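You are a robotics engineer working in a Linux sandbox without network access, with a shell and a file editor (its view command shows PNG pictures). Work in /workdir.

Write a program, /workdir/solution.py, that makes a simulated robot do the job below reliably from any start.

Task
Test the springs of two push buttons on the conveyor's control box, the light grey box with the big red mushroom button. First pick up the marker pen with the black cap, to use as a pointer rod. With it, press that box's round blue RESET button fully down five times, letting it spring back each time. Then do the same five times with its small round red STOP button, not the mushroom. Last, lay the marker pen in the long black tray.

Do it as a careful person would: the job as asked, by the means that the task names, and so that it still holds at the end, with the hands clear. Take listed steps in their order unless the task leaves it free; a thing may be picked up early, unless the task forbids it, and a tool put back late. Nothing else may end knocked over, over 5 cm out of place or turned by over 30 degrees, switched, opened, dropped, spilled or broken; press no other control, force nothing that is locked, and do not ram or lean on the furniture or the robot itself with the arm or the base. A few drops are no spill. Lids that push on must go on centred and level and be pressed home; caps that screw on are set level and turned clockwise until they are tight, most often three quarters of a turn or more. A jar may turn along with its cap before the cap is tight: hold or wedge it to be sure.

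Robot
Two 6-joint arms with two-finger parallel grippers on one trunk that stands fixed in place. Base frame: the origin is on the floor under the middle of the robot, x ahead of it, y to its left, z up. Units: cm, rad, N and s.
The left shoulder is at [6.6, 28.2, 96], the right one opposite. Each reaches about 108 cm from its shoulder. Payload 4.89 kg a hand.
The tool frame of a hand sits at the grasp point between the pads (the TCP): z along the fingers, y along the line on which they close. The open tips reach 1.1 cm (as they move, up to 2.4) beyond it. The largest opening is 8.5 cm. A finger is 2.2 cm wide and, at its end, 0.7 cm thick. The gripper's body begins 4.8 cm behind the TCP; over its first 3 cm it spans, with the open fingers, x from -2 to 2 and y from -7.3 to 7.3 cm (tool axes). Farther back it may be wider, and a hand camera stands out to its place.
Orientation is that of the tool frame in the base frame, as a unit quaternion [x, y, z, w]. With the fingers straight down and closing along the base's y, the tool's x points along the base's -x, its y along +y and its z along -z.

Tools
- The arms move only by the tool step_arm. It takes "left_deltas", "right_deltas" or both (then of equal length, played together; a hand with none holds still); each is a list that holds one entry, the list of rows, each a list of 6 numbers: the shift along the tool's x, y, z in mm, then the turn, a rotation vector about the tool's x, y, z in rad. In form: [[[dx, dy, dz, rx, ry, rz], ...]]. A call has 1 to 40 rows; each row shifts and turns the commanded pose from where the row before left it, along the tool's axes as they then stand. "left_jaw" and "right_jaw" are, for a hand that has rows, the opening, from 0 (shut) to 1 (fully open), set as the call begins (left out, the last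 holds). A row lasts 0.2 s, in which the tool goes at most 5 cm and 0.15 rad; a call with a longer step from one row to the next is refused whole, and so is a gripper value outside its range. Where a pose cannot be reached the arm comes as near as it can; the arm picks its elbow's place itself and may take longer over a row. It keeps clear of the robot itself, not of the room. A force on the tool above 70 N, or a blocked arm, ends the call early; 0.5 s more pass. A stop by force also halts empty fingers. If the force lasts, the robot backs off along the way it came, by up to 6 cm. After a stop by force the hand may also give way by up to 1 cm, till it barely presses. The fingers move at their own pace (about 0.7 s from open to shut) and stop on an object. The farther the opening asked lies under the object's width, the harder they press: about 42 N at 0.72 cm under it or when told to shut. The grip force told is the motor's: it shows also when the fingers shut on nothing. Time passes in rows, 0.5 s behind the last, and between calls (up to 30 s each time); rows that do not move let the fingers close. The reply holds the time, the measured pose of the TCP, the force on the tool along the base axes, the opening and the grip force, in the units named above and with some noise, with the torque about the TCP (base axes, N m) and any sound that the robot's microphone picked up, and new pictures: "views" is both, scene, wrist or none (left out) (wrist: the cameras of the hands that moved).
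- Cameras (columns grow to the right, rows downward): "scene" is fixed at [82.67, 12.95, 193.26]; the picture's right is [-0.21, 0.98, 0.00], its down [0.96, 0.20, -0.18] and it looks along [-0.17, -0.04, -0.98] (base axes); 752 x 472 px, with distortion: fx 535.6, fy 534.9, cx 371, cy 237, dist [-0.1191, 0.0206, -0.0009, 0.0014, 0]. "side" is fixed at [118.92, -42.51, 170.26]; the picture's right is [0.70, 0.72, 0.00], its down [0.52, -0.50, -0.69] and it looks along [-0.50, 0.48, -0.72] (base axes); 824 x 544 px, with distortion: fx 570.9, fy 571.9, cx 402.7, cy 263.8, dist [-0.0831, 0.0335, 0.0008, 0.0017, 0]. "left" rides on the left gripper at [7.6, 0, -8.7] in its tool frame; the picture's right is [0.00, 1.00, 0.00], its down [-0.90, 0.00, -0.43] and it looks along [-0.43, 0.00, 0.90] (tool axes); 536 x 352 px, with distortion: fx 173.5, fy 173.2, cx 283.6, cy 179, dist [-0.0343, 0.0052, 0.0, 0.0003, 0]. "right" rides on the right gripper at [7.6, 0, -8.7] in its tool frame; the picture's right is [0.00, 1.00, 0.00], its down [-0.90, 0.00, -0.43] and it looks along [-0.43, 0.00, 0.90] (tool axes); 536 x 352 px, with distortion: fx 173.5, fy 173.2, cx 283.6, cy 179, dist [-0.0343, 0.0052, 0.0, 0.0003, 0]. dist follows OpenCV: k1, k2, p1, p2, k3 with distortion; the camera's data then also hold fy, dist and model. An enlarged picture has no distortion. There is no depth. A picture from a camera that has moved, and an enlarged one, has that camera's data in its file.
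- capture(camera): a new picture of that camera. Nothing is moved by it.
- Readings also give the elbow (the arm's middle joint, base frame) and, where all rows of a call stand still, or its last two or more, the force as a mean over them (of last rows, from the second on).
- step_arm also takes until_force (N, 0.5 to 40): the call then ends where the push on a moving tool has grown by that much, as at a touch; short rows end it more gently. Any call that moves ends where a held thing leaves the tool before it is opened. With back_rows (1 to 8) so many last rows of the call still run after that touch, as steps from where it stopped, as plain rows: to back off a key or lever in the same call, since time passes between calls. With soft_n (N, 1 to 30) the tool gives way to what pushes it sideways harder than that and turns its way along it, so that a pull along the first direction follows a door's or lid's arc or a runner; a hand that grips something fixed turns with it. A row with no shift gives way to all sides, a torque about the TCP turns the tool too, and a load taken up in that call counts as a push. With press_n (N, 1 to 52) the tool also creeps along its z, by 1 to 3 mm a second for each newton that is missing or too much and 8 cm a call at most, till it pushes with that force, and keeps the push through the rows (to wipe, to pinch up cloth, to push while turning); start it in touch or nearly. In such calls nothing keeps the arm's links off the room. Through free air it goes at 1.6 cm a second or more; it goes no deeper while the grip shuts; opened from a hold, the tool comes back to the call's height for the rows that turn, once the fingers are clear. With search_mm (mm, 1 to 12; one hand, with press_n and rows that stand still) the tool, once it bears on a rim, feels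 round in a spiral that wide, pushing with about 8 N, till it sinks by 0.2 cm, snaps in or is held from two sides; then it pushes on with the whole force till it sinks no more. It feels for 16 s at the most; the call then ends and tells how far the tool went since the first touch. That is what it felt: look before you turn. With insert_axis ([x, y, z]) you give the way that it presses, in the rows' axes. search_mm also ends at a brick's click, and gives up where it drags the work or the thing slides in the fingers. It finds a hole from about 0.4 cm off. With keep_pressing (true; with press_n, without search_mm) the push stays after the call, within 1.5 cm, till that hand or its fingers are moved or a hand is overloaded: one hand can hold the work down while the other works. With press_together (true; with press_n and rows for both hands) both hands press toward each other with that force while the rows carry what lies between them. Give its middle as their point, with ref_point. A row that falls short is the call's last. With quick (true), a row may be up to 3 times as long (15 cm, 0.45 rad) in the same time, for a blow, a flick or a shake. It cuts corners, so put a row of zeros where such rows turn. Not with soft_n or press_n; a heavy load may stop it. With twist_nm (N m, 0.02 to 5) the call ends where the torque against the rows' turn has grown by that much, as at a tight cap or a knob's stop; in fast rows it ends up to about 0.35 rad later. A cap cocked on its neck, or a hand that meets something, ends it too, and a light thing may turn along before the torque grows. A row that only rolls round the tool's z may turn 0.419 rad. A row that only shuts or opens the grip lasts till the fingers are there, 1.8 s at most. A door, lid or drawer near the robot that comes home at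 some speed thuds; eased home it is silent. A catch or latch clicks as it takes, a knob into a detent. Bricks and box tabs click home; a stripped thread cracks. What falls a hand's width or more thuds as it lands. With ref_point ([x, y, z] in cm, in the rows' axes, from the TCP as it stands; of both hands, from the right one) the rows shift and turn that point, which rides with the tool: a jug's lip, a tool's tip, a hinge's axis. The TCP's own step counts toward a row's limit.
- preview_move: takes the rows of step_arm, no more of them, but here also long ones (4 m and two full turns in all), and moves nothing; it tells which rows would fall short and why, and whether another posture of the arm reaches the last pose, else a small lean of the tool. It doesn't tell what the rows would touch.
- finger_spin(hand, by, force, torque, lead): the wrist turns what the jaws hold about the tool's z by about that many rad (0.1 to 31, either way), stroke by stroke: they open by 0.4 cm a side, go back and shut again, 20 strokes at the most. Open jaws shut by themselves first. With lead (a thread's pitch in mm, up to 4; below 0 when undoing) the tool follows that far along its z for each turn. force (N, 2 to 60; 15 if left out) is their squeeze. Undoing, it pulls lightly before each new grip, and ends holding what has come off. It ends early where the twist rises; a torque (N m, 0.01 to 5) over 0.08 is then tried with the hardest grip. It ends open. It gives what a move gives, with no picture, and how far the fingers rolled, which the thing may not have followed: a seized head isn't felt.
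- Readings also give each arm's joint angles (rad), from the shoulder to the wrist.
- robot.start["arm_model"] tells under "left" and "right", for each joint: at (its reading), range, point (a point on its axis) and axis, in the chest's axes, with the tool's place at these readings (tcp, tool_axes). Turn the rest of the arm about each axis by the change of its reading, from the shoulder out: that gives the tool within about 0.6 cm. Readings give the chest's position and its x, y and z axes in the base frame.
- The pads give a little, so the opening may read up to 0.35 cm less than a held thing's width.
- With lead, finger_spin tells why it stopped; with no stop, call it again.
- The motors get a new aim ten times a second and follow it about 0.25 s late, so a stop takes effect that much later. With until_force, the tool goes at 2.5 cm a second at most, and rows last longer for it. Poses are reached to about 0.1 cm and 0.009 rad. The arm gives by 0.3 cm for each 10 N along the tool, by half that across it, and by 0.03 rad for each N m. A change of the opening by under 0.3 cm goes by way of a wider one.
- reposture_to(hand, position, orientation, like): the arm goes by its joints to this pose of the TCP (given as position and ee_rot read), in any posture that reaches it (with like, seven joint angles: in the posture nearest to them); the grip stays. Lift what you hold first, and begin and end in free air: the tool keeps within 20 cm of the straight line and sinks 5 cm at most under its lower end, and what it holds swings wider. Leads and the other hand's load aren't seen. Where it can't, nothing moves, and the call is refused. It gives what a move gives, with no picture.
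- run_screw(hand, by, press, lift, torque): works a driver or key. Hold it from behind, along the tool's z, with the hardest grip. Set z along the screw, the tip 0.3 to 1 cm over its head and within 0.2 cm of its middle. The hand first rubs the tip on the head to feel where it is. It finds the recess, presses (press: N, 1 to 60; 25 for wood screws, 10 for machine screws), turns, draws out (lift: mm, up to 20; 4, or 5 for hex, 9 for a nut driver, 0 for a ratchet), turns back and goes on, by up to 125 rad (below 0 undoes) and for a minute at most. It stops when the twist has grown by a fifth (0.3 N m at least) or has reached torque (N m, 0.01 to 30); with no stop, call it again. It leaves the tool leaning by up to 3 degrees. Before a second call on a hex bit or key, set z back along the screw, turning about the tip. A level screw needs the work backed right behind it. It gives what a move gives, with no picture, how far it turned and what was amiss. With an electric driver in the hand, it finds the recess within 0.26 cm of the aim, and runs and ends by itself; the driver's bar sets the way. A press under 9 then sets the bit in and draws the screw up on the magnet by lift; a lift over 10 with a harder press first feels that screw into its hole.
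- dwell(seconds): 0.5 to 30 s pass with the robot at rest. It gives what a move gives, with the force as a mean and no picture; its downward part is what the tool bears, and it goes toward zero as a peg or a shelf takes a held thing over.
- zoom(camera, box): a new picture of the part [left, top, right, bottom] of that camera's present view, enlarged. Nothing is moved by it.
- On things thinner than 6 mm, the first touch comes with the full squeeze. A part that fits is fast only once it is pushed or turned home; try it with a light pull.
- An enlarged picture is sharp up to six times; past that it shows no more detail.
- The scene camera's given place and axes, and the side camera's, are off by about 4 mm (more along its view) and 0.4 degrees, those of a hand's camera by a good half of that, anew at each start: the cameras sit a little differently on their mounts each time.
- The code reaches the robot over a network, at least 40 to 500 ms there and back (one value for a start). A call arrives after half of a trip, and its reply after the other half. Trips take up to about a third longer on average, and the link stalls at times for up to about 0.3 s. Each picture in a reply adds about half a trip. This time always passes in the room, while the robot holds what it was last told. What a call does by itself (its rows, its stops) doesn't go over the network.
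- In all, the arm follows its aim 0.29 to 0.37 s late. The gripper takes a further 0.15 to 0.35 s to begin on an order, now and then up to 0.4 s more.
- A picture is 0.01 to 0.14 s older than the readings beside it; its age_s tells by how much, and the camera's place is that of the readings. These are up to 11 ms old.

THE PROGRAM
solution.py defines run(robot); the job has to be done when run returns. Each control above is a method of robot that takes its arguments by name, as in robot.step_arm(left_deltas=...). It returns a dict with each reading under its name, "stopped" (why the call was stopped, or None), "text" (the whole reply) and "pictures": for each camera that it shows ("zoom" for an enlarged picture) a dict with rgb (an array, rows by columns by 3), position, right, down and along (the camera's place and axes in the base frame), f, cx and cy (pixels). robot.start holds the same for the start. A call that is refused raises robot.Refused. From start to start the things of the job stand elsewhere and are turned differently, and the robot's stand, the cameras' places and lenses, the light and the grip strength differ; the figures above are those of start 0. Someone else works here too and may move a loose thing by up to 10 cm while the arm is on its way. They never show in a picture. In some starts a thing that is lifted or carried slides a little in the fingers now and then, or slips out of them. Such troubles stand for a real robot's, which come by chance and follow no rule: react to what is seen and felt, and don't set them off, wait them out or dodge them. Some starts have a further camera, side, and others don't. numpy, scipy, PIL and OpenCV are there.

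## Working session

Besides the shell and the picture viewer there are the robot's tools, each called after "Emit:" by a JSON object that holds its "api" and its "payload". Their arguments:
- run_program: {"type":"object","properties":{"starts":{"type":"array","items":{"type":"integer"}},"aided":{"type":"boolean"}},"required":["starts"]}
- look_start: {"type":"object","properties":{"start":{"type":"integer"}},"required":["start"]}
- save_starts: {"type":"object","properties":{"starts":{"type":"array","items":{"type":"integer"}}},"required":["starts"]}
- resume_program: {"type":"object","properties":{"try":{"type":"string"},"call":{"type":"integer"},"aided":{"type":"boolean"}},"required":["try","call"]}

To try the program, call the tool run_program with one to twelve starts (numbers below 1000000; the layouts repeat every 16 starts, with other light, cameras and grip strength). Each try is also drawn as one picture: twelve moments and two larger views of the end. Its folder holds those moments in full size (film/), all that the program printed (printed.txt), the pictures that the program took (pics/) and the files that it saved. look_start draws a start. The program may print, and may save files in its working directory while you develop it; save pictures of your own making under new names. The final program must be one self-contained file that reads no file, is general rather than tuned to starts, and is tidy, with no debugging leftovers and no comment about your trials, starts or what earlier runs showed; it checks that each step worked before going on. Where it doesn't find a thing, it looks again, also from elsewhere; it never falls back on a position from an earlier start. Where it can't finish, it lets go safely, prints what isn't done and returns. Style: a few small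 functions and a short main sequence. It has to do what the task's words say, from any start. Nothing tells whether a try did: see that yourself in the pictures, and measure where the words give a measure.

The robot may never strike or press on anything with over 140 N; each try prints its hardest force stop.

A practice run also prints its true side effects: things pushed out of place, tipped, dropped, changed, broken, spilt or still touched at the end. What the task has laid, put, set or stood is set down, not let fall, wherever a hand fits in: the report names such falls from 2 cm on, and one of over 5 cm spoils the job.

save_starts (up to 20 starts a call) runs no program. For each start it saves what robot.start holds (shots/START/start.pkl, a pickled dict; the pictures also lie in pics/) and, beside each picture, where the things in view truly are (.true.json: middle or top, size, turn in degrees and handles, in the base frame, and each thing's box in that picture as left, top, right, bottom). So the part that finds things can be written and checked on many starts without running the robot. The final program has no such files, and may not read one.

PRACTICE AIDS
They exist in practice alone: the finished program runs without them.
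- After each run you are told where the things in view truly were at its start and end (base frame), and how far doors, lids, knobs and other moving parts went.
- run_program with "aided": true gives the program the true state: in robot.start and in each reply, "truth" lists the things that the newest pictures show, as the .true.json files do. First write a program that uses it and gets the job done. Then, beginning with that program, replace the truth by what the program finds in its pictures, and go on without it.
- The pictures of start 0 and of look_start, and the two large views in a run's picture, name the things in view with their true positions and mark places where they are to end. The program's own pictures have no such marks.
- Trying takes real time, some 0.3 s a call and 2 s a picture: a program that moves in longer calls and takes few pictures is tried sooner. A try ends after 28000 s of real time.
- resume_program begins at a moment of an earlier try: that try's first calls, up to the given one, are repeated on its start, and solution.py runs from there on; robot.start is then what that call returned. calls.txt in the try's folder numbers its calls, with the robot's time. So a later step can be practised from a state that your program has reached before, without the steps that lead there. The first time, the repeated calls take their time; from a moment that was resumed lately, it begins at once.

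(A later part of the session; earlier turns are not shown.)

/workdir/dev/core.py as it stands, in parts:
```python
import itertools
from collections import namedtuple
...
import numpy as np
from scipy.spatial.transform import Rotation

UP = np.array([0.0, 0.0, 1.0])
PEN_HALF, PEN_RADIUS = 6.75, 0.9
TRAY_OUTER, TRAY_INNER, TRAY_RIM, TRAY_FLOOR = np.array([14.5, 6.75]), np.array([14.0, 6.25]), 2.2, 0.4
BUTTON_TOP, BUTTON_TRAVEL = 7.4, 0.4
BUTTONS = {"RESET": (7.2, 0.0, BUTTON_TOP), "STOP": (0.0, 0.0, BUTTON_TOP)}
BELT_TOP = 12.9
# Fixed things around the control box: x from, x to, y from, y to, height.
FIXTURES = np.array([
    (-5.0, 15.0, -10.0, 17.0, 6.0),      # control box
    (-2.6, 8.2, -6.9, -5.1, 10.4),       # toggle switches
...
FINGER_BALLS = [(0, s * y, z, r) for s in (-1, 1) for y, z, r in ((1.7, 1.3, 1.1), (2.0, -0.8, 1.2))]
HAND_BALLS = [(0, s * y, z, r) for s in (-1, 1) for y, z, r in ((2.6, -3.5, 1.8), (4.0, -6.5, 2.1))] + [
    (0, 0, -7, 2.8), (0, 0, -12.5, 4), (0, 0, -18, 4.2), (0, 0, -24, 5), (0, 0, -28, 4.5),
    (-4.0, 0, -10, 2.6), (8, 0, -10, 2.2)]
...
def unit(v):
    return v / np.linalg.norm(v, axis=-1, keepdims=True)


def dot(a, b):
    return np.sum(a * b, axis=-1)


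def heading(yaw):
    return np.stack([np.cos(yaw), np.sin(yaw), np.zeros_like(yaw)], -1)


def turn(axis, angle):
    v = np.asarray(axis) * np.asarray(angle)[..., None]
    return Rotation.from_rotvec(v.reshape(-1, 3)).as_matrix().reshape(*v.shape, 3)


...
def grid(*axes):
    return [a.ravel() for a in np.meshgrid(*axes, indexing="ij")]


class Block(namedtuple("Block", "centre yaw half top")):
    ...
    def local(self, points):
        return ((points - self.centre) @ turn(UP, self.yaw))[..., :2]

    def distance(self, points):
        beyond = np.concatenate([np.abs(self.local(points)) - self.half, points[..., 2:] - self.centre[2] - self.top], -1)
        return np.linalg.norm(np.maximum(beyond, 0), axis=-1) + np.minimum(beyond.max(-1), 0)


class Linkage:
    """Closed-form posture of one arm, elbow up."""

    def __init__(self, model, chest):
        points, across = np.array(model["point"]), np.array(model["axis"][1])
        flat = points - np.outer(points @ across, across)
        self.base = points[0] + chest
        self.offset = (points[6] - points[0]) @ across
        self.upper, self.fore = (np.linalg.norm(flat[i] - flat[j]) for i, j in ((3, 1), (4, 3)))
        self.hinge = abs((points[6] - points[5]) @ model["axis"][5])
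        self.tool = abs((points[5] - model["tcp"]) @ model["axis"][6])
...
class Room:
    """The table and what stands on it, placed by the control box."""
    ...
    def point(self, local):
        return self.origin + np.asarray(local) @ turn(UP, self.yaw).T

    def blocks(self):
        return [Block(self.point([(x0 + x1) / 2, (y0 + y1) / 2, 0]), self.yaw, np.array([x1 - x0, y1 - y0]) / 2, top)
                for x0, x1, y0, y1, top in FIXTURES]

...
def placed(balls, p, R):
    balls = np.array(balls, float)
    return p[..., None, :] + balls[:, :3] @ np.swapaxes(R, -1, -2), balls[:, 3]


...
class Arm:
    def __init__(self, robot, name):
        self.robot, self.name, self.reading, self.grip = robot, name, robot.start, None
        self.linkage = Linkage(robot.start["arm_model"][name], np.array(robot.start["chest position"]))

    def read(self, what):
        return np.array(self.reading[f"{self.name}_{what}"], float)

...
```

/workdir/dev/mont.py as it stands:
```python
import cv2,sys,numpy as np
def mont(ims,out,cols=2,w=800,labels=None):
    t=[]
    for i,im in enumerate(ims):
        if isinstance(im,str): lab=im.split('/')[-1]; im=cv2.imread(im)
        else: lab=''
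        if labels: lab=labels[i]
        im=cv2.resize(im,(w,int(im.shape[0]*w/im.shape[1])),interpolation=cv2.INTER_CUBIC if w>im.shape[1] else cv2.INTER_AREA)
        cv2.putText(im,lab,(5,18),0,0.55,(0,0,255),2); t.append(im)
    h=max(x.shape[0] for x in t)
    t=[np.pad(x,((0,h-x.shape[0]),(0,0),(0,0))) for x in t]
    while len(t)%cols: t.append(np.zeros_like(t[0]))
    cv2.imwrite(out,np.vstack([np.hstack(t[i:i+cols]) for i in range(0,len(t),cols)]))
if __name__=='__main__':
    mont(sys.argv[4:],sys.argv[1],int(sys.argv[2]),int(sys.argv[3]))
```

View /workdir/pics/a.png

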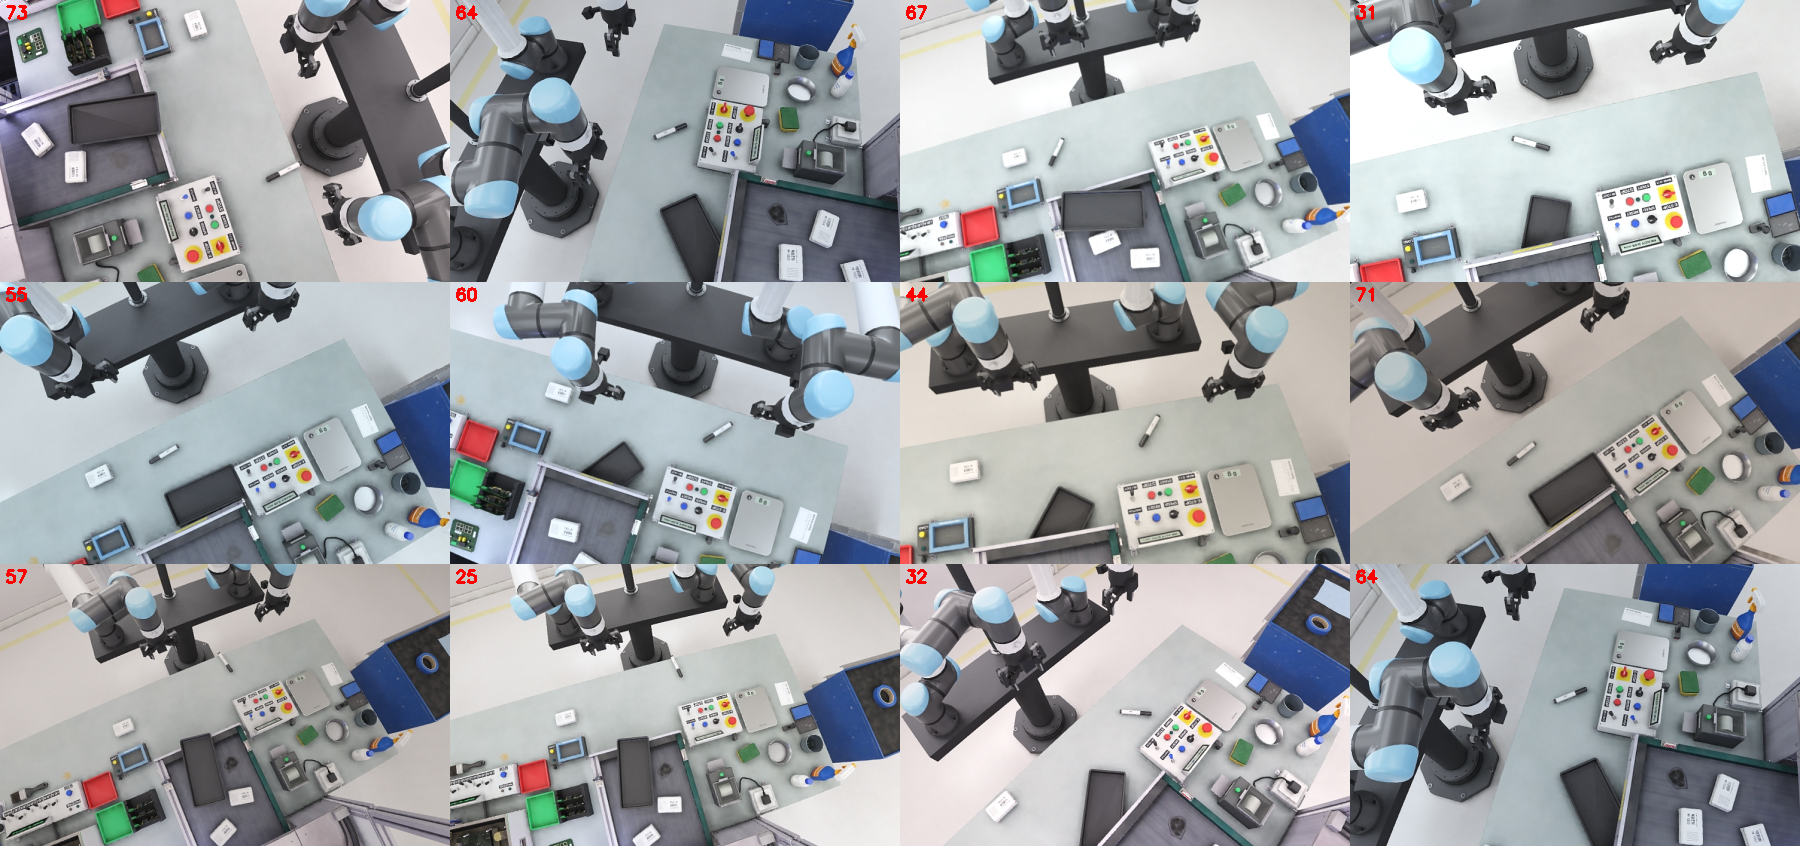

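```bash
cd /workdir; cat > dev/vision.py <<'E'


# ---------------------------------------------------------------- seeing

class View:
    """An undistorted picture in which places of the room can be looked up."""

    def __init__(self, picture):
        self.position = np.array(picture["position"])
        self.axes = np.array([picture[k] for k in ("right", "down", "along")])
        self.f, self.middle = picture["f"], np.array([picture["cx"], picture["cy"]])
        rgb = picture["rgb"].astype(np.float32) + 8
        self.layers = {"grey": rgb.mean(-1) / np.percentile(rgb.mean(-1), 90)}
        for i, tint in enumerate(("red", "green", "blue")):
            self.layers[tint] = np.clip(np.log(rgb[..., i] / np.delete(rgb, i, -1).max(-1)), 0, 0.5)
        self.hidden = np.zeros(rgb.shape[:2], bool)

    def pixels(self, points):
        q = (points - self.position) @ self.axes.T
        return self.middle + self.f * q[..., :2] / np.maximum(q[..., 2:], 0.1)

    def sample(self, layer, points):
        """The layer's values at these places; NaN where they are out of sight."""
        image = np.where(self.hidden, np.nan, self.layers[layer])
        return ndimage.map_coordinates(image, np.moveaxis(self.pixels(points), -1, 0)[::-1], order=1, cval=np.nan)

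    def without(self, balls=None, blocks=()):
        """This view with all that lies behind the balls and blocks left out."""
        rows, columns = self.hidden.shape
        pixels = np.stack(np.meshgrid(np.arange(1.5, columns, 4), np.arange(1.5, rows, 4)), -1)
        rays = unit(np.dstack([(pixels - self.middle) / self.f, np.ones(pixels.shape[:2])]) @ self.axes)
        hit = np.zeros(rays.shape[:2], bool)
        for centre, radius in zip(*balls) if balls else ():
            offset = centre - self.position
            if offset @ offset > (radius + 0.5) ** 2:
                hit |= rays @ offset > np.sqrt(offset @ offset - (radius + 0.4) ** 2)
        for block in blocks:
            hit |= block.hit(self.position, rays)
        view = copy.copy(self)
        view.hidden = self.hidden | (cv2.resize(hit.astype(np.uint8), (columns, rows)) > 0)
        return view


def seen_mean(values):
    """Mean along the last axis of what is in sight; 0 if nothing is."""
    return np.nansum(values, -1) / np.maximum(np.isfinite(values).sum(-1), 1)


def outline_step(view, layer, points, normals, height, reach):
    """The layer's values just inside and just outside the silhouette of an upright wall."""
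    far = dot(normals, points - view.position) > 0
    edge = points + height * far[..., None] * UP
    return view.sample(layer, edge - reach * normals), view.sample(layer, edge + reach * normals)


def box_match(view, x, reach):
    """How well the control box at x, y, table height, yaw fits the picture (1 at best)."""
    R = turn(UP, x[:, 3])
    normals = heading(np.linspace(0, 2 * np.pi, 16, endpoint=False) + x[:, 3:])
    steps = []
    for tint, place in (("red", BUTTONS["STOP"]), ("blue", BUTTONS["RESET"]), ("green", START_BUTTON)):
        foot = x[:, :3] + R @ place - BUTTON_HEIGHT * UP
        inside, outside = outline_step(view, tint, foot[:, None] + BUTTON_RADIUS * normals, normals, BUTTON_HEIGHT, reach)
        steps.append(np.nan_to_num(inside - outside).mean(-1) * 2)
    mushroom = np.nan_to_num(view.sample("red", x[:, :3] + R @ MUSHROOM), nan=0.25)
    return (np.mean(steps, 0) + np.min(steps, 0)) / 2 - 2 * np.maximum(0.3 - mushroom, 0)


def tray_match(view, x, reach):
    """How well the tray at x, y, z, yaw fits the picture (1 at best)."""
    R = np.swapaxes(turn(UP, x[:, 3]), 1, 2)
    along, across = np.linspace(-0.88, 0.88, 10), np.linspace(-0.75, 0.75, 6)
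    rim = [(a, s, 0, s) for a in along for s in (-1, 1)] + [(s, a, s, 0) for a in across for s in (-1, 1)]
    points, normals = (np.pad(a, ((0, 0), (0, 1))) @ R for a in (np.array(rim)[:, :2] * TRAY_OUTER, np.array(rim)[:, 2:]))
    inside, outside = outline_step(view, "grey", x[:, None, :3] + points, normals, TRAY_RIM, reach)
    floor = view.sample("grey", x[:, None, :3] + 0.5 * points + TRAY_FLOOR * UP)
    step = np.tanh((outside - inside) / (outside + inside) / 0.3) - 3 * np.maximum(inside - 0.55, 0)
    return np.nansum(step, -1) / (0.8 * np.isfinite(step).sum(-1) + 0.2 * len(rim)) - 2 * seen_mean(np.clip(floor - 0.45, 0, 0.25))


def pen_match(view, centre, axis, reach):
    """How well pens with their caps along axis fit the picture (1 at best)."""
    side = unit(np.cross(axis, centre - view.position))
    axes = np.stack([axis, side, np.cross(axis, side)], 1)

    def grey(along, across, on_pen=True):
        s, t = np.broadcast_arrays(np.array(along, float)[:, None], np.array(across, float))
        height = np.sqrt(np.maximum(PEN_RADIUS**2 - t**2, 0)) * on_pen
        values = view.sample("grey", centre[:, None] + np.stack([s, t, height], -1).reshape(-1, 3) @ axes)
        return values.reshape(len(centre), *s.shape)

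    def step(bright, dark, full):
        return np.tanh((bright - dark) / (bright + dark) / full)

    def band(at, toward):
        pair = grey([at + toward * reach, at - toward * reach], np.linspace(-0.55, 0.55, 5))
        return seen_mean(step(pair[:, 0], pair[:, 1], 0.6))

    def flanks(along, radius):
        pairs = grey(along, [-radius - reach, -radius + reach, radius + reach, radius - reach], False)
        return np.stack([step(pairs[..., i], pairs[..., i + 1], 0.3) for i in (0, 2)])

    def end(at, toward):
        pair = grey([at + toward * reach, at - toward * reach], np.linspace(-0.3, 0.3, 3), False)
        return seen_mean(step(pair[:, 0], pair[:, 1], 0.3))

    barrel_stations, cap_stations = np.linspace(PLUG_EDGE + 0.7, CAP_EDGE - 0.7, 6), np.linspace(CAP_EDGE + 0.7, PEN_HALF - 1, 5)
    barrel, cap = (grey(s, [-0.35, 0, 0.35]) for s in (barrel_stations, cap_stations))
    body = seen_mean(np.clip(barrel.max(-1) - 0.75, -0.3, 0)) + seen_mean(np.clip(0.45 - cap.min(-1), -0.3, 0))
    sides = seen_mean(flanks(cap_stations, PEN_RADIUS)).sum(0) + seen_mean(np.abs(flanks(barrel_stations, BARREL_RADIUS))).sum(0)
    edges = 2 * band(CAP_EDGE, -1) + 2 * band(PLUG_EDGE, 1) + end(PEN_HALF, 1) + end(-PEN_HALF, -1)
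    return (edges + sides) / 10 + 3 * body


def lying_match(view, x, reach):
    """pen_match for pens at x, y, z, yaw, pitch."""
    return pen_match(view, x[:, :3], heading(x[:, 3]) * np.cos(x[:, 4:]) + UP * np.sin(x[:, 4:]), reach)


def refine(match, x, spread, reaches):
    """Homes in on the best match near x, judging edges over ever shorter reaches."""
    random, mixing = np.random.default_rng(0), np.diag(spread)
    for reach in np.geomspace(*reaches, 12):
        trials = x + random.normal(size=(400, len(x))) @ mixing
        trials[0] = x
        scores = match(trials, reach)
        elite = trials[np.argsort(-scores)[:30]]
        x = elite[:8].mean(0)
        mixing = np.linalg.cholesky(1.3 * np.cov(elite.T) + 0.15 * mixing.T @ mixing + 1e-12 * np.eye(len(x))).T
    return match(x[None], reaches[1])[0], x


def search(match, trials, spread, reaches, tries=4):
    """The best match among well separated good trials, each refined: (score, x)."""
    if not len(trials):
        return -np.inf, None
    scores = np.concatenate([match(part, reaches[0]) for part in np.array_split(trials, len(trials) // 5000 + 1)])
    found = []
    for _ in range(tries):
        x = trials[np.argmax(scores)]
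        found.append(refine(match, x, spread, reaches))
        scores[np.all(np.abs(trials - x) <= 3 * np.array(spread) + 1e-9, axis=1)] = -np.inf
    return max(found, key=lambda f: f[0])


def with_yaws(places, yaws):
    return np.column_stack([np.repeat(places, len(yaws), 0), np.tile(yaws, len(places))])
E
python3 - <<'E'
s=open('/workdir/dev/core.py').read()
s=s.replace('import itertools','import copy\nimport itertools').replace('from scipy.spatial','from scipy import ndimage\nfrom scipy.spatial')
s=s.replace('BELT_TOP = 12.9','BELT_TOP = 12.9\nBARREL_RADIUS, CAP_EDGE, PLUG_EDGE = 0.85, 1.85, -5.95\nBUTTON_RADIUS, BUTTON_HEIGHT = 1.1, 1.2\nSTART_BUTTON, MUSHROOM = (0.0, 5.5, BUTTON_TOP), (9.5, 12.5, 9.8)')
s=s.replace('''

class Linkage''','''
    def hit(self, origin, rays):
        """Which rays from origin meet it."""
        R = turn(UP, self.yaw)
        faces = np.array([[*-self.half, 0], [*self.half, self.top]]) - (origin - self.centre) @ R
        crossings = faces / (rays @ R + 1e-9)[..., None, :]
        return np.maximum(crossings.min(-2).max(-1), 0) < crossings.max(-2).min(-1)


class Linkage''')
open('/workdir/dev/core.py','w').write(s)
E
cat > dev/offline.py <<'E'
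import pickle,json,glob,time,sys
import numpy as np, cv2
sys.path.insert(0,'/workdir/dev')
from mont import mont
def load(s):
    st=pickle.load(open(f'/workdir/shots/{s}/start.pkl','rb')); th={}
    for f in glob.glob(f'/workdir/shots/{s}/pics/*.true.json'):
        for t in json.load(open(f))['things']: th[t['name']]=t
    return st,th
def undist(p):
    K=np.array([[p['f'],0,p['cx']],[0,p['fy'],p['cy']],[0,0,1]]); K2=K.copy(); K2[0,0]=K2[1,1]=p['f']*0.95
    q=dict(p); m=cv2.initUndistortRectifyMap(K,np.array(p['dist']),None,K2,p['rgb'].shape[1::-1],cv2.CV_32FC1)
    q['rgb']=cv2.remap(p['rgb'],*m,cv2.INTER_CUBIC,borderMode=cv2.BORDER_REPLICATE); q['f']=K2[0,0]; return q
class Rb: pass
def wrap(a,per=360): return (a+per/2)%per-per/2
E
cat > dev/t_vis.py <<'E'
exec(open('dev/offline.py').read()+open('dev/core.py').read()+open('dev/plan.py').read()+open('dev/vision.py').read())
cam=sys.argv[1]
for s in map(int,sys.argv[2:]):
    st,th=load(s); v=View(undist(st['pictures'][cam])); rb=Rb(); rb.start=st
    for a in (Arm(rb,'left'),Arm(rb,'right')):
        v=v.without(placed(HAND_BALLS+FINGER_BALLS,*a.pose))
    o=np.array(th['belt stop button']['centre'])-[0,0,6.8]
    t0=time.time()
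    P=np.stack(grid(np.arange(50,110,.6),np.arange(-30,50,.6),np.arange(72,89,4.)),-1)
    P=P[v.sample('red',P+BUTTON_TOP*UP)>0.25]
    sc,x=search(lambda x,r:box_match(v,x,r),with_yaws(P,np.radians(np.arange(-45,46,9))),[.4,.4,1.5,.06],(.7,.35))
    out=f'{s} box {sc:.2f} {(x[:3]-o).round(1)} {np.degrees(x[3]):.0f} {time.time()-t0:.1f}s'
    room=Room(o,0.); B=room.blocks()
    t0=time.time(); res=[]
    for z,vv in ((0,v.without(blocks=B)),(12.5,v)):
        P=room.point(np.stack(grid(np.arange(-34,40,1.5),np.arange(-62,26,1.5),[z]),-1))
        d=B[5].distance(P-5*UP*(z>0))
        P=P[d<2] if z else P[np.max(np.abs(B[5].local(P))-B[5].half,-1)>-4]
        res.append(search(lambda x,r:tray_match(vv,x,r),with_yaws(P,np.radians(np.arange(0,180,7.5))),[.8,.8,z*.05,.06],(1.3,.5)))
    sc,x=max(res,key=lambda r:r[0]); t=th['black parts tray']
    out+=f' | tray {sc:.2f} ({min(r[0] for r in res):.2f}) {(x[:3]-t["top"]+[0,0,.4]).round(1)} {wrap(np.degrees(x[3])-t["yaw"],180):.0f} {time.time()-t0:.1f}s'
    t0=time.time()
    P=room.point(np.stack(grid(np.arange(-36,25,.6),np.arange(-65,30,.6),[.9]),-1))
    g=v.sample('grey',P[:,None]+np.vstack([[0,0,0],3.2*heading(np.arange(0,6.28,.39))]))
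    P=P[(g[:,0]>0.55)&(np.nan_to_num(g,nan=1).min(1)<0.5*g[:,0])]
    T=np.pad(with_yaws(P,np.radians(np.arange(0,360,7.5))),((0,0),(0,1)))
    T=T[v.sample('grey',T[:,:3]+4*heading(T[:,3]))<.5]
    m=lambda x,r:lying_match(v,x,r)
    sc,x=search(m,T,[.4,.4,0,.06,0],(.5,.35),8); t=th['marker pen']
    sc2,x2=search(m,T[np.linalg.norm(T[:,:3]-t['centre'],axis=1)>5],[.4,.4,0,.06,0],(.5,.35),8)
    out+=f' | pen {sc:.2f} ({sc2:.2f} {(x2[:2]-o[:2]).round()}) {(x[:2]-t["centre"][:2]).round(1)} {wrap(np.degrees(x[3])-t["yaw"]):.0f} n={len(T)} {time.time()-t0:.1f}s'
    print(out,flush=True)
E
python3 dev/t_vis.py scene $(seq 0 15) 25 57 73 71 67
```

```text
0 box 0.81 [0.2 0.6 1.2] -0 0.7s | tray 0.62 (0.33) [ 0.2  0.8 -0. ] 1 2.6s | pen 0.68 (0.43 [-11.   8.]) [0.2 0.8] -1 n=26637 4.3s
1 box 0.78 [ 0.3 -0.6  0. ] 0 0.7s | tray 0.79 (0.22) [ 0.5 -0.7 -0. ] 0 2.6s | pen 0.69 (0.37 [-26.  -1.]) [ 0.4 -0.8] 1 n=20294 4.4s
2 box 0.79 [ 0.4 -0.3 -0.5] 0 0.9s | tray 0.69 (0.24) [ 0.6 -0.  -0. ] 0 3.1s | pen 0.66 (0.36 [ 18. -60.]) [ 0.5 -0.4] 1 n=26493 4.4s
3 box 0.68 [-0.8 -0.8 -1.2] -0 0.8s | tray 0.44 (0.35) [-2.1 -1.7  2.5] 5 2.7s | pen 0.65 (0.43 [ -8. -56.]) [-0.5 -0.8] 0 n=20939 4.1s
4 box 0.84 [-0.3 -0.8  0.4] -0 0.8s | tray 0.74 (0.39) [-0.5 -0.6 -0. ] 0 2.7s | pen 0.70 (0.42 [ 14. -59.]) [-0.6 -0.6] -0 n=29447 5.0s
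5 box 0.86 [-0.8 -0.1 -0.3] 0 0.8s | tray 0.79 (0.19) [-0.5  0.3  0. ] 1 3.1s | pen 0.68 (0.46 [ 3. -2.]) [-0.6 -0.2] 2 n=31354 4.5s
6 box 0.85 [ 0.1 -0.1  0.7] 1 1.0s | tray 0.77 (0.14) [ 0.4 -0.2  0. ] 1 3.2s | pen 0.70 (0.40 [ 21. -58.]) [ 0.4 -0.1] -1 n=27110 5.1s
7 box 0.81 [ 0.1 -0.1  0.9] -0 1.0s | tray 0.66 (0.41) [ 0.1  0.  -0. ] -1 3.4s | pen 0.63 (0.46 [-5. -7.]) [0.6 0.1] 0 n=27482 5.0s
8 box 0.85 [-0.6 -0.  -0.4] 1 1.3s | tray 0.77 (0.39) [-0.5 -0.1 -0. ] -1 3.5s | pen 0.69 (0.39 [ 6. 19.]) [-0.4  0. ] 1 n=24532 5.1s
9 box 0.78 [0.1 0.1 0.5] -0 0.9s | tray 0.76 (0.50) [-0.4  1.5  2.1] 0 3.8s | pen 0.49 (0.44 [ 23. -61.]) [ 0.6 -0.3] 8 n=23731 4.8s
10 box 0.79 [-0.2 -0.3 -1.4] -1 0.8s | tray 0.82 (0.36) [-0.4  0.1 -0. ] -0 3.0s | pen 0.72 (0.46 [-3.  8.]) [-0.1 -0.1] 0 n=21740 5.4s
11 box 0.86 [-0.4  0.6 -1. ] 0 1.1s | tray 0.77 (0.41) [-0.4  0.2 -0. ] -0 3.3s | pen 0.71 (0.38 [ -8. -22.]) [-0.2  0.1] -0 n=25026 5.4s
12 box 0.81 [-0.2  0.5  0.2] -0 1.2s | tray 0.71 (0.32) [-0.1  0.7  0. ] 0 3.6s | pen 0.68 (0.47 [14.  0.]) [0.  0.8] -2 n=25836 6.7s
13 box 0.89 [-0.1  0.2  0.3] -1 1.2s | tray 0.69 (0.55) [-0.4  0.5  0. ] 0 3.2s | pen 0.54 (0.43 [13. 10.]) [-0.1  0.6] -1 n=23511 4.6s
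14 box 0.83 [-0.  -0.8  0.5] -0 1.0s | tray 0.71 (0.26) [ 0.3 -0.4 -0. ] -0 2.9s | pen 0.63 (0.38 [ 15. -58.]) [ 0.  -0.5] -1 n=33093 4.8s
15 box 0.80 [-0.7 -0.7  1. ] 0 0.8s | tray 0.68 (0.45) [-0.6 -0.1 -0. ] 1 2.8s | pen 0.65 (0.37 [13. 10.]) [-0.8 -0.4] 1 n=21451 4.2s
25 box 0.73 [ 0.3 -0.9  0.5] 0 0.8s | tray 0.52 (0.52) [ -8.5   5.5 -12.9] 89 3.4s | pen 0.55 (0.48 [ 20. -61.]) [-0.  -0.7] -1 n=22893 4.3s
57 box 0.76 [-0.3 -0.1  0.7] 0 0.9s | tray 0.58 (0.49) [-0.4  0.3  1.1] -0 3.0s | pen 0.57 (0.44 [ 1. 19.]) [-0.6  0.2] 0 n=24121 6.5s
73 box 0.88 [-0.1 -0.6  1.9] 0 1.2s | tray 0.74 (0.43) [-0.5  0.6  1.8] 0 4.2s | pen 0.65 (0.46 [ 4. -5.]) [-0.1 -0.5] -3 n=23342 4.5s
71 box 0.86 [-0.7 -0.7  0.7] -0 0.8s | tray 0.58 (0.39) [-0.5 -0.6  0. ] 1 3.2s | pen 0.63 (0.43 [-2. -9.]) [-0.5 -0.5] -0 n=27029 4.1s
67 box 0.75 [ 0.7 -0.3 -0.5] 0 0.7s | tray 0.46 (0.40) [ 10.1 -28.  -12.8] 14 2.6s | pen 0.64 (0.43 [ 14. -54.]) [ 1.3 -0.1] 0 n=20661 4.7s
```

```bash
cd /workdir/dev && wc -l *.py && cat core.py
```

```text
   63 aided.py
   30 base.py
  258 core.py
   57 exp2.py
   19 m1.py
    9 m2.py
   15 mont.py
   15 offline.py
   59 plan.py
   16 t_plan.py
   32 t_vis.py
  147 vision.py
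  720 total
import copy
import itertools
from collections import namedtuple

import cv2
import numpy as np
from scipy import ndimage
from scipy.spatial.transform import Rotation

UP = np.array([0.0, 0.0, 1.0])

PEN_HALF, PEN_RADIUS = 6.75, 0.9
TRAY_OUTER, TRAY_INNER, TRAY_RIM, TRAY_FLOOR = np.array([14.5, 6.75]), np.array([14.0, 6.25]), 2.2, 0.4
BUTTON_TOP, BUTTON_TRAVEL = 7.4, 0.4
BUTTONS = {"RESET": (7.2, 0.0, BUTTON_TOP), "STOP": (0.0, 0.0, BUTTON_TOP)}
BELT_TOP = 12.9
BARREL_RADIUS, CAP_EDGE, PLUG_EDGE = 0.85, 1.85, -5.95
BUTTON_RADIUS, BUTTON_HEIGHT = 1.1, 1.2
START_BUTTON, MUSHROOM = (0.0, 5.5, BUTTON_TOP), (9.5, 12.5, 9.8)
# Fixed things around the control box: x from, x to, y from, y to, height.
FIXTURES = np.array([
    (-5.0, 15.0, -10.0, 17.0, 6.0),      # control box
    (-2.6, 8.2, -6.9, -5.1, 10.4),       # toggle switches
    (-2.0, 12.0, 10.0, 15.0, 10.5),      # main switch, mushroom
    (5.6, 8.8, 3.9, 7.1, 8.8),           # speed dial
    (12.5, 15.5, -7.5, 7.0, 11.5),       # display
    (7.4, 70.0, -54.5, -12.0, BELT_TOP),  # conveyor
    (10.0, 70.0, -55.0, -50.0, 18.0),    # its guide rail and sensor
    (-5.0, 17.0, 19.5, 37.0, 2.0),       # scale
    (-6.0, 7.0, -77.0, -56.0, 6.0),      # test fixture
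])
# The hand as balls in its tool frame: x, y, z, radius.
FINGER_BALLS = [(0, s * y, z, r) for s in (-1, 1) for y, z, r in ((1.7, 1.3, 1.1), (2.0, -0.8, 1.2))]
HAND_BALLS = [(0, s * y, z, r) for s in (-1, 1) for y, z, r in ((2.6, -3.5, 1.8), (4.0, -6.5, 2.1))] + [
    (0, 0, -7, 2.8), (0, 0, -12.5, 4), (0, 0, -18, 4.2), (0, 0, -24, 5), (0, 0, -28, 4.5),
    (-4.0, 0, -10, 2.6), (8, 0, -10, 2.2)]
FINGER_TIP, FINGER_HALF_WIDTH = 2.35, 1.1


def unit(v):
    return v / np.linalg.norm(v, axis=-1, keepdims=True)


def dot(a, b):
    return np.sum(a * b, axis=-1)


def heading(yaw):
    return np.stack([np.cos(yaw), np.sin(yaw), np.zeros_like(yaw)], -1)


def turn(axis, angle):
    v = np.asarray(axis) * np.asarray(angle)[..., None]
    return Rotation.from_rotvec(v.reshape(-1, 3)).as_matrix().reshape(*v.shape, 3)


def frame(x, z):
    x, z = np.broadcast_arrays(x, z)
    return np.stack([x, np.cross(z, x), z], -1)


def grid(*axes):
    return [a.ravel() for a in np.meshgrid(*axes, indexing="ij")]


class Block(namedtuple("Block", "centre yaw half top")):
    """An upright box standing on the floor."""

    def local(self, points):
        return ((points - self.centre) @ turn(UP, self.yaw))[..., :2]

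    def distance(self, points):
        beyond = np.concatenate([np.abs(self.local(points)) - self.half, points[..., 2:] - self.centre[2] - self.top], -1)
        return np.linalg.norm(np.maximum(beyond, 0), axis=-1) + np.minimum(beyond.max(-1), 0)

    def hit(self, origin, rays):
        """Which rays from origin meet it."""
        R = turn(UP, self.yaw)
        faces = np.array([[*-self.half, 0], [*self.half, self.top]]) - (origin - self.centre) @ R
        crossings = faces / (rays @ R + 1e-9)[..., None, :]
        return np.maximum(crossings.min(-2).max(-1), 0) < crossings.max(-2).min(-1)


class Linkage:
    """Closed-form posture of one arm, elbow up."""

    def __init__(self, model, chest):
        points, across = np.array(model["point"]), np.array(model["axis"][1])
        flat = points - np.outer(points @ across, across)
        self.base = points[0] + chest
        self.offset = (points[6] - points[0]) @ across
        self.upper, self.fore = (np.linalg.norm(flat[i] - flat[j]) for i, j in ((3, 1), (4, 3)))
        self.hinge = abs((points[6] - points[5]) @ model["axis"][5])
        self.tool = abs((points[5] - model["tcp"]) @ model["axis"][6])
        self.roll_limit = model["range"][6][1]

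    def wrist(self, p, z):
        w = p - self.tool * z - self.base
        yaw = np.arctan2(w[..., 1], w[..., 0]) - np.arcsin(np.clip(self.offset / np.hypot(w[..., 0], w[..., 1]), -1, 1))
        across = heading(yaw + np.pi / 2)
        return w, across, unit(np.cross(z, across))

    def roll(self, p, R):
        hinge = self.wrist(p, R[..., 2])[2]
        return np.arctan2(dot(R[..., 1], hinge), -dot(R[..., 0], hinge))

    def rolled(self, p, z, roll):
        hinge = self.wrist(p, z)[2]
        return frame(-np.cos(roll)[..., None] * hinge - np.sin(roll)[..., None] * np.cross(z, hinge), z)

    def posture(self, p, R):
        """Ease of the poses (below 0 out of reach, from 1 on comfortable) and points along the links."""
        w, across, hinge = self.wrist(p, R[..., 2])
        outer = w - self.hinge * hinge
        inner = outer - self.offset * across
        span = np.linalg.norm(inner, axis=-1)
        lift = np.arccos(np.clip((span**2 + self.upper**2 - self.fore**2) / (2 * span * self.upper), -1, 1))
        elbow = self.upper * (np.cos(lift)[..., None] * unit(inner) + np.sin(lift)[..., None] * np.cross(unit(inner), across))
        ease = np.min([(self.upper + self.fore - 0.7 - span) / 4, (span - 22) / 12,
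                       (self.roll_limit - 0.05 - np.abs(self.roll(p, R))) / 0.2,
                       (0.92 - np.abs(dot(R[..., 2], across))) / 0.15], axis=0)
        return ease, self.base + np.stack([outer, inner, (2 * inner + elbow) / 3], -2)


class Grip(namedtuple("Grip", "centre axis")):
    """The pen in the tool frame; axis points to the pressing end."""

    @classmethod
    def leaning(cls, lean):
        """The grip that a hand leaning by this angle gets on a lying pen."""
        axis, back = np.array([np.cos(lean), 0, np.sin(lean)]), np.array([np.sin(lean), 0, -np.cos(lean)])
        depth = PEN_RADIUS - 0.15
        along = (min(depth / np.tan(lean + 1e-6), 2 * FINGER_HALF_WIDTH) - depth * np.tan(lean)) / 2
        return cls(np.array([-FINGER_HALF_WIDTH, 0, FINGER_TIP]) + depth * back + along * axis, axis)

    def balls(self):
        return [(*(self.centre + s * self.axis), PEN_RADIUS) for s in np.linspace(-6, 6, 5)]

    def pose(self, centre, axis, back):
        """Tool poses that put the pen at centre along axis, with the hand on its `back` side."""
        R = frame(axis, back) @ frame(self.axis, unit(np.cross([0, 1, 0], self.axis))).T
        return centre - R @ self.centre, R


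Pen = namedtuple("Pen", "centre axis")  # axis points to the cap


class Room:
    """The table and what stands on it, placed by the control box."""

    def __init__(self, origin, yaw):
        self.origin, self.yaw, self.tray = origin, yaw, None
        self.table = origin[2]

    def point(self, local):
        return self.origin + np.asarray(local) @ turn(UP, self.yaw).T

    def blocks(self):
        return [Block(self.point([(x0 + x1) / 2, (y0 + y1) / 2, 0]), self.yaw, np.array([x1 - x0, y1 - y0]) / 2, top)
                for x0, x1, y0, y1, top in FIXTURES]

    def gap(self, points, radii, loose=False):
        """Smallest distance of balls from the fixed things, with `loose` from the tray too."""
        blocks = self.blocks() + ([self.tray] if loose and self.tray else [])
        return np.min([(b.distance(points) - radii).min(-1) for b in blocks], axis=0)


def placed(balls, p, R):
    balls = np.array(balls, float)
    return p[..., None, :] + balls[:, :3] @ np.swapaxes(R, -1, -2), balls[:, 3]


class Dropped(Exception):
    """The pen has left the fingers."""


class Failed(Exception):
    """A step did not work."""


class Arm:
    def __init__(self, robot, name):
        self.robot, self.name, self.reading, self.grip = robot, name, robot.start, None
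        self.linkage = Linkage(robot.start["arm_model"][name], np.array(robot.start["chest position"]))

    def read(self, what):
        return np.array(self.reading[f"{self.name}_{what}"], float)

    @property
    def pose(self):
        return self.read("position"), Rotation.from_quat(self.read("ee_rot")).as_matrix()

    def rating(self, room, p, R):
        """How well the arm takes these poses: below 0 not at all, from 1 on with room to spare."""
        ease, links = self.linkage.posture(p, R)
        hand, radii = placed(HAND_BALLS, p, R)
        gap = np.min([room.gap(hand, radii), room.gap(links, 6.0) - 1, (links[..., 2] - 7 - room.table).min(-1)], axis=0)
        return np.minimum(ease, (gap - 0.5) / 2)

    def follow(self, ps, Rs, jaw=None, **options):
        """Moves the tool through these poses; returns why it was stopped, if it was."""
        p, R = self.pose
        rows = []
        for q, S in zip(ps, Rs):
            rows.append([*(10 * R.T @ (q - p)), *Rotation.from_matrix(R.T @ S).as_rotvec()])
            p, R = q, S
        if jaw is not None:
            options[f"{self.name}_jaw"] = jaw / 8.5
        for part in np.array_split(np.array(rows), -(-len(rows) // 40)):
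            self.reading = self.robot.step_arm(**{f"{self.name}_deltas": [part.tolist()]}, **options)
            if self.grip and self.read("gripper_width") < 1.0:
                self.grip = None
                raise Dropped()
            if self.reading["stopped"]:
                return self.reading["stopped"]

    def shift(self, by, step=4.0, rest=0, **options):
        p, R = self.pose
        n = int(np.linalg.norm(by) / step) + 1
        parts = [*np.arange(1, n + 1) / n] + [1.0] * rest
        return self.follow([p + s * np.asarray(by) for s in parts], [R] * len(parts), **options)

    def sweep(self, p0, R0, p, R):
        """Poses, a row apart, from one pose to another; the last joint never passes its stop."""
        s = np.linspace(0, 1, 300)[:, None]
        roll0, roll = self.linkage.roll(p0, R0), self.linkage.roll(p, R)
        ps = p0 + s * (p - p0)
        Rs = self.linkage.rolled(ps, unit(R0[:, 2] + s * (R[:, 2] - R0[:, 2])), roll0 + s[:, 0] * (roll - roll0))
        turns = Rotation.from_matrix(np.swapaxes(Rs[:-1], 1, 2) @ Rs[1:]).magnitude()
        rows = np.cumsum(np.maximum(np.linalg.norm(ps[1] - ps[0]) / 3.0, turns / 0.11) + 1e-9)
        picks = 1 + np.searchsorted(rows, np.linspace(0, rows[-1], int(rows[-1]) + 2)[1:])
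        return ps[picks], Rs[picks]

    def travel(self, room, p, R, **options):
        """Goes up, across and down to a pose, crossing at the lowest height that keeps well clear."""
        p0, R0 = self.pose
        balls = FINGER_BALLS + HAND_BALLS + (self.grip.balls() if self.grip else [])

        def crossing(height):
            ends = [np.array([*q[:2], max(q[2], room.table + height)]) for q in (p0, p)]
            ps, Rs = self.sweep(ends[0], R0, ends[1], R)
            points, radii = placed(balls, ps, Rs)
            gap = min(room.gap(points, radii, loose=True).min(), (points[..., 2] - radii).min() - room.table - 3)
            return min(gap - 3, 0) + min(self.rating(room, ps, Rs).min() - 0.3, 0) - 0.002 * height, *ends

        _, up, over = max(map(crossing, range(6, 38, 2)), key=lambda c: c[0])
        legs = [self.sweep(p0, R0, up, R0), self.sweep(up, R0, up, R0), self.sweep(up, R0, over, R),
                self.sweep(over, R, over, R), self.sweep(over, R, p, R)]
        stopped = self.follow(*map(np.concatenate, zip(*legs)), **options)
        if stopped or np.linalg.norm(self.pose[0] - p) > 2:
            raise Failed(f"the {self.name} arm did not get to {p.round()}: {stopped}")

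    def settle(self, p, R):
        for _ in range(3):
            q, S = self.pose
            if np.linalg.norm(q - p) < 0.12 and Rotation.from_matrix(S.T @ R).magnitude() < 0.012:
                return
            self.follow(*self.sweep(q, S, p, R))
```

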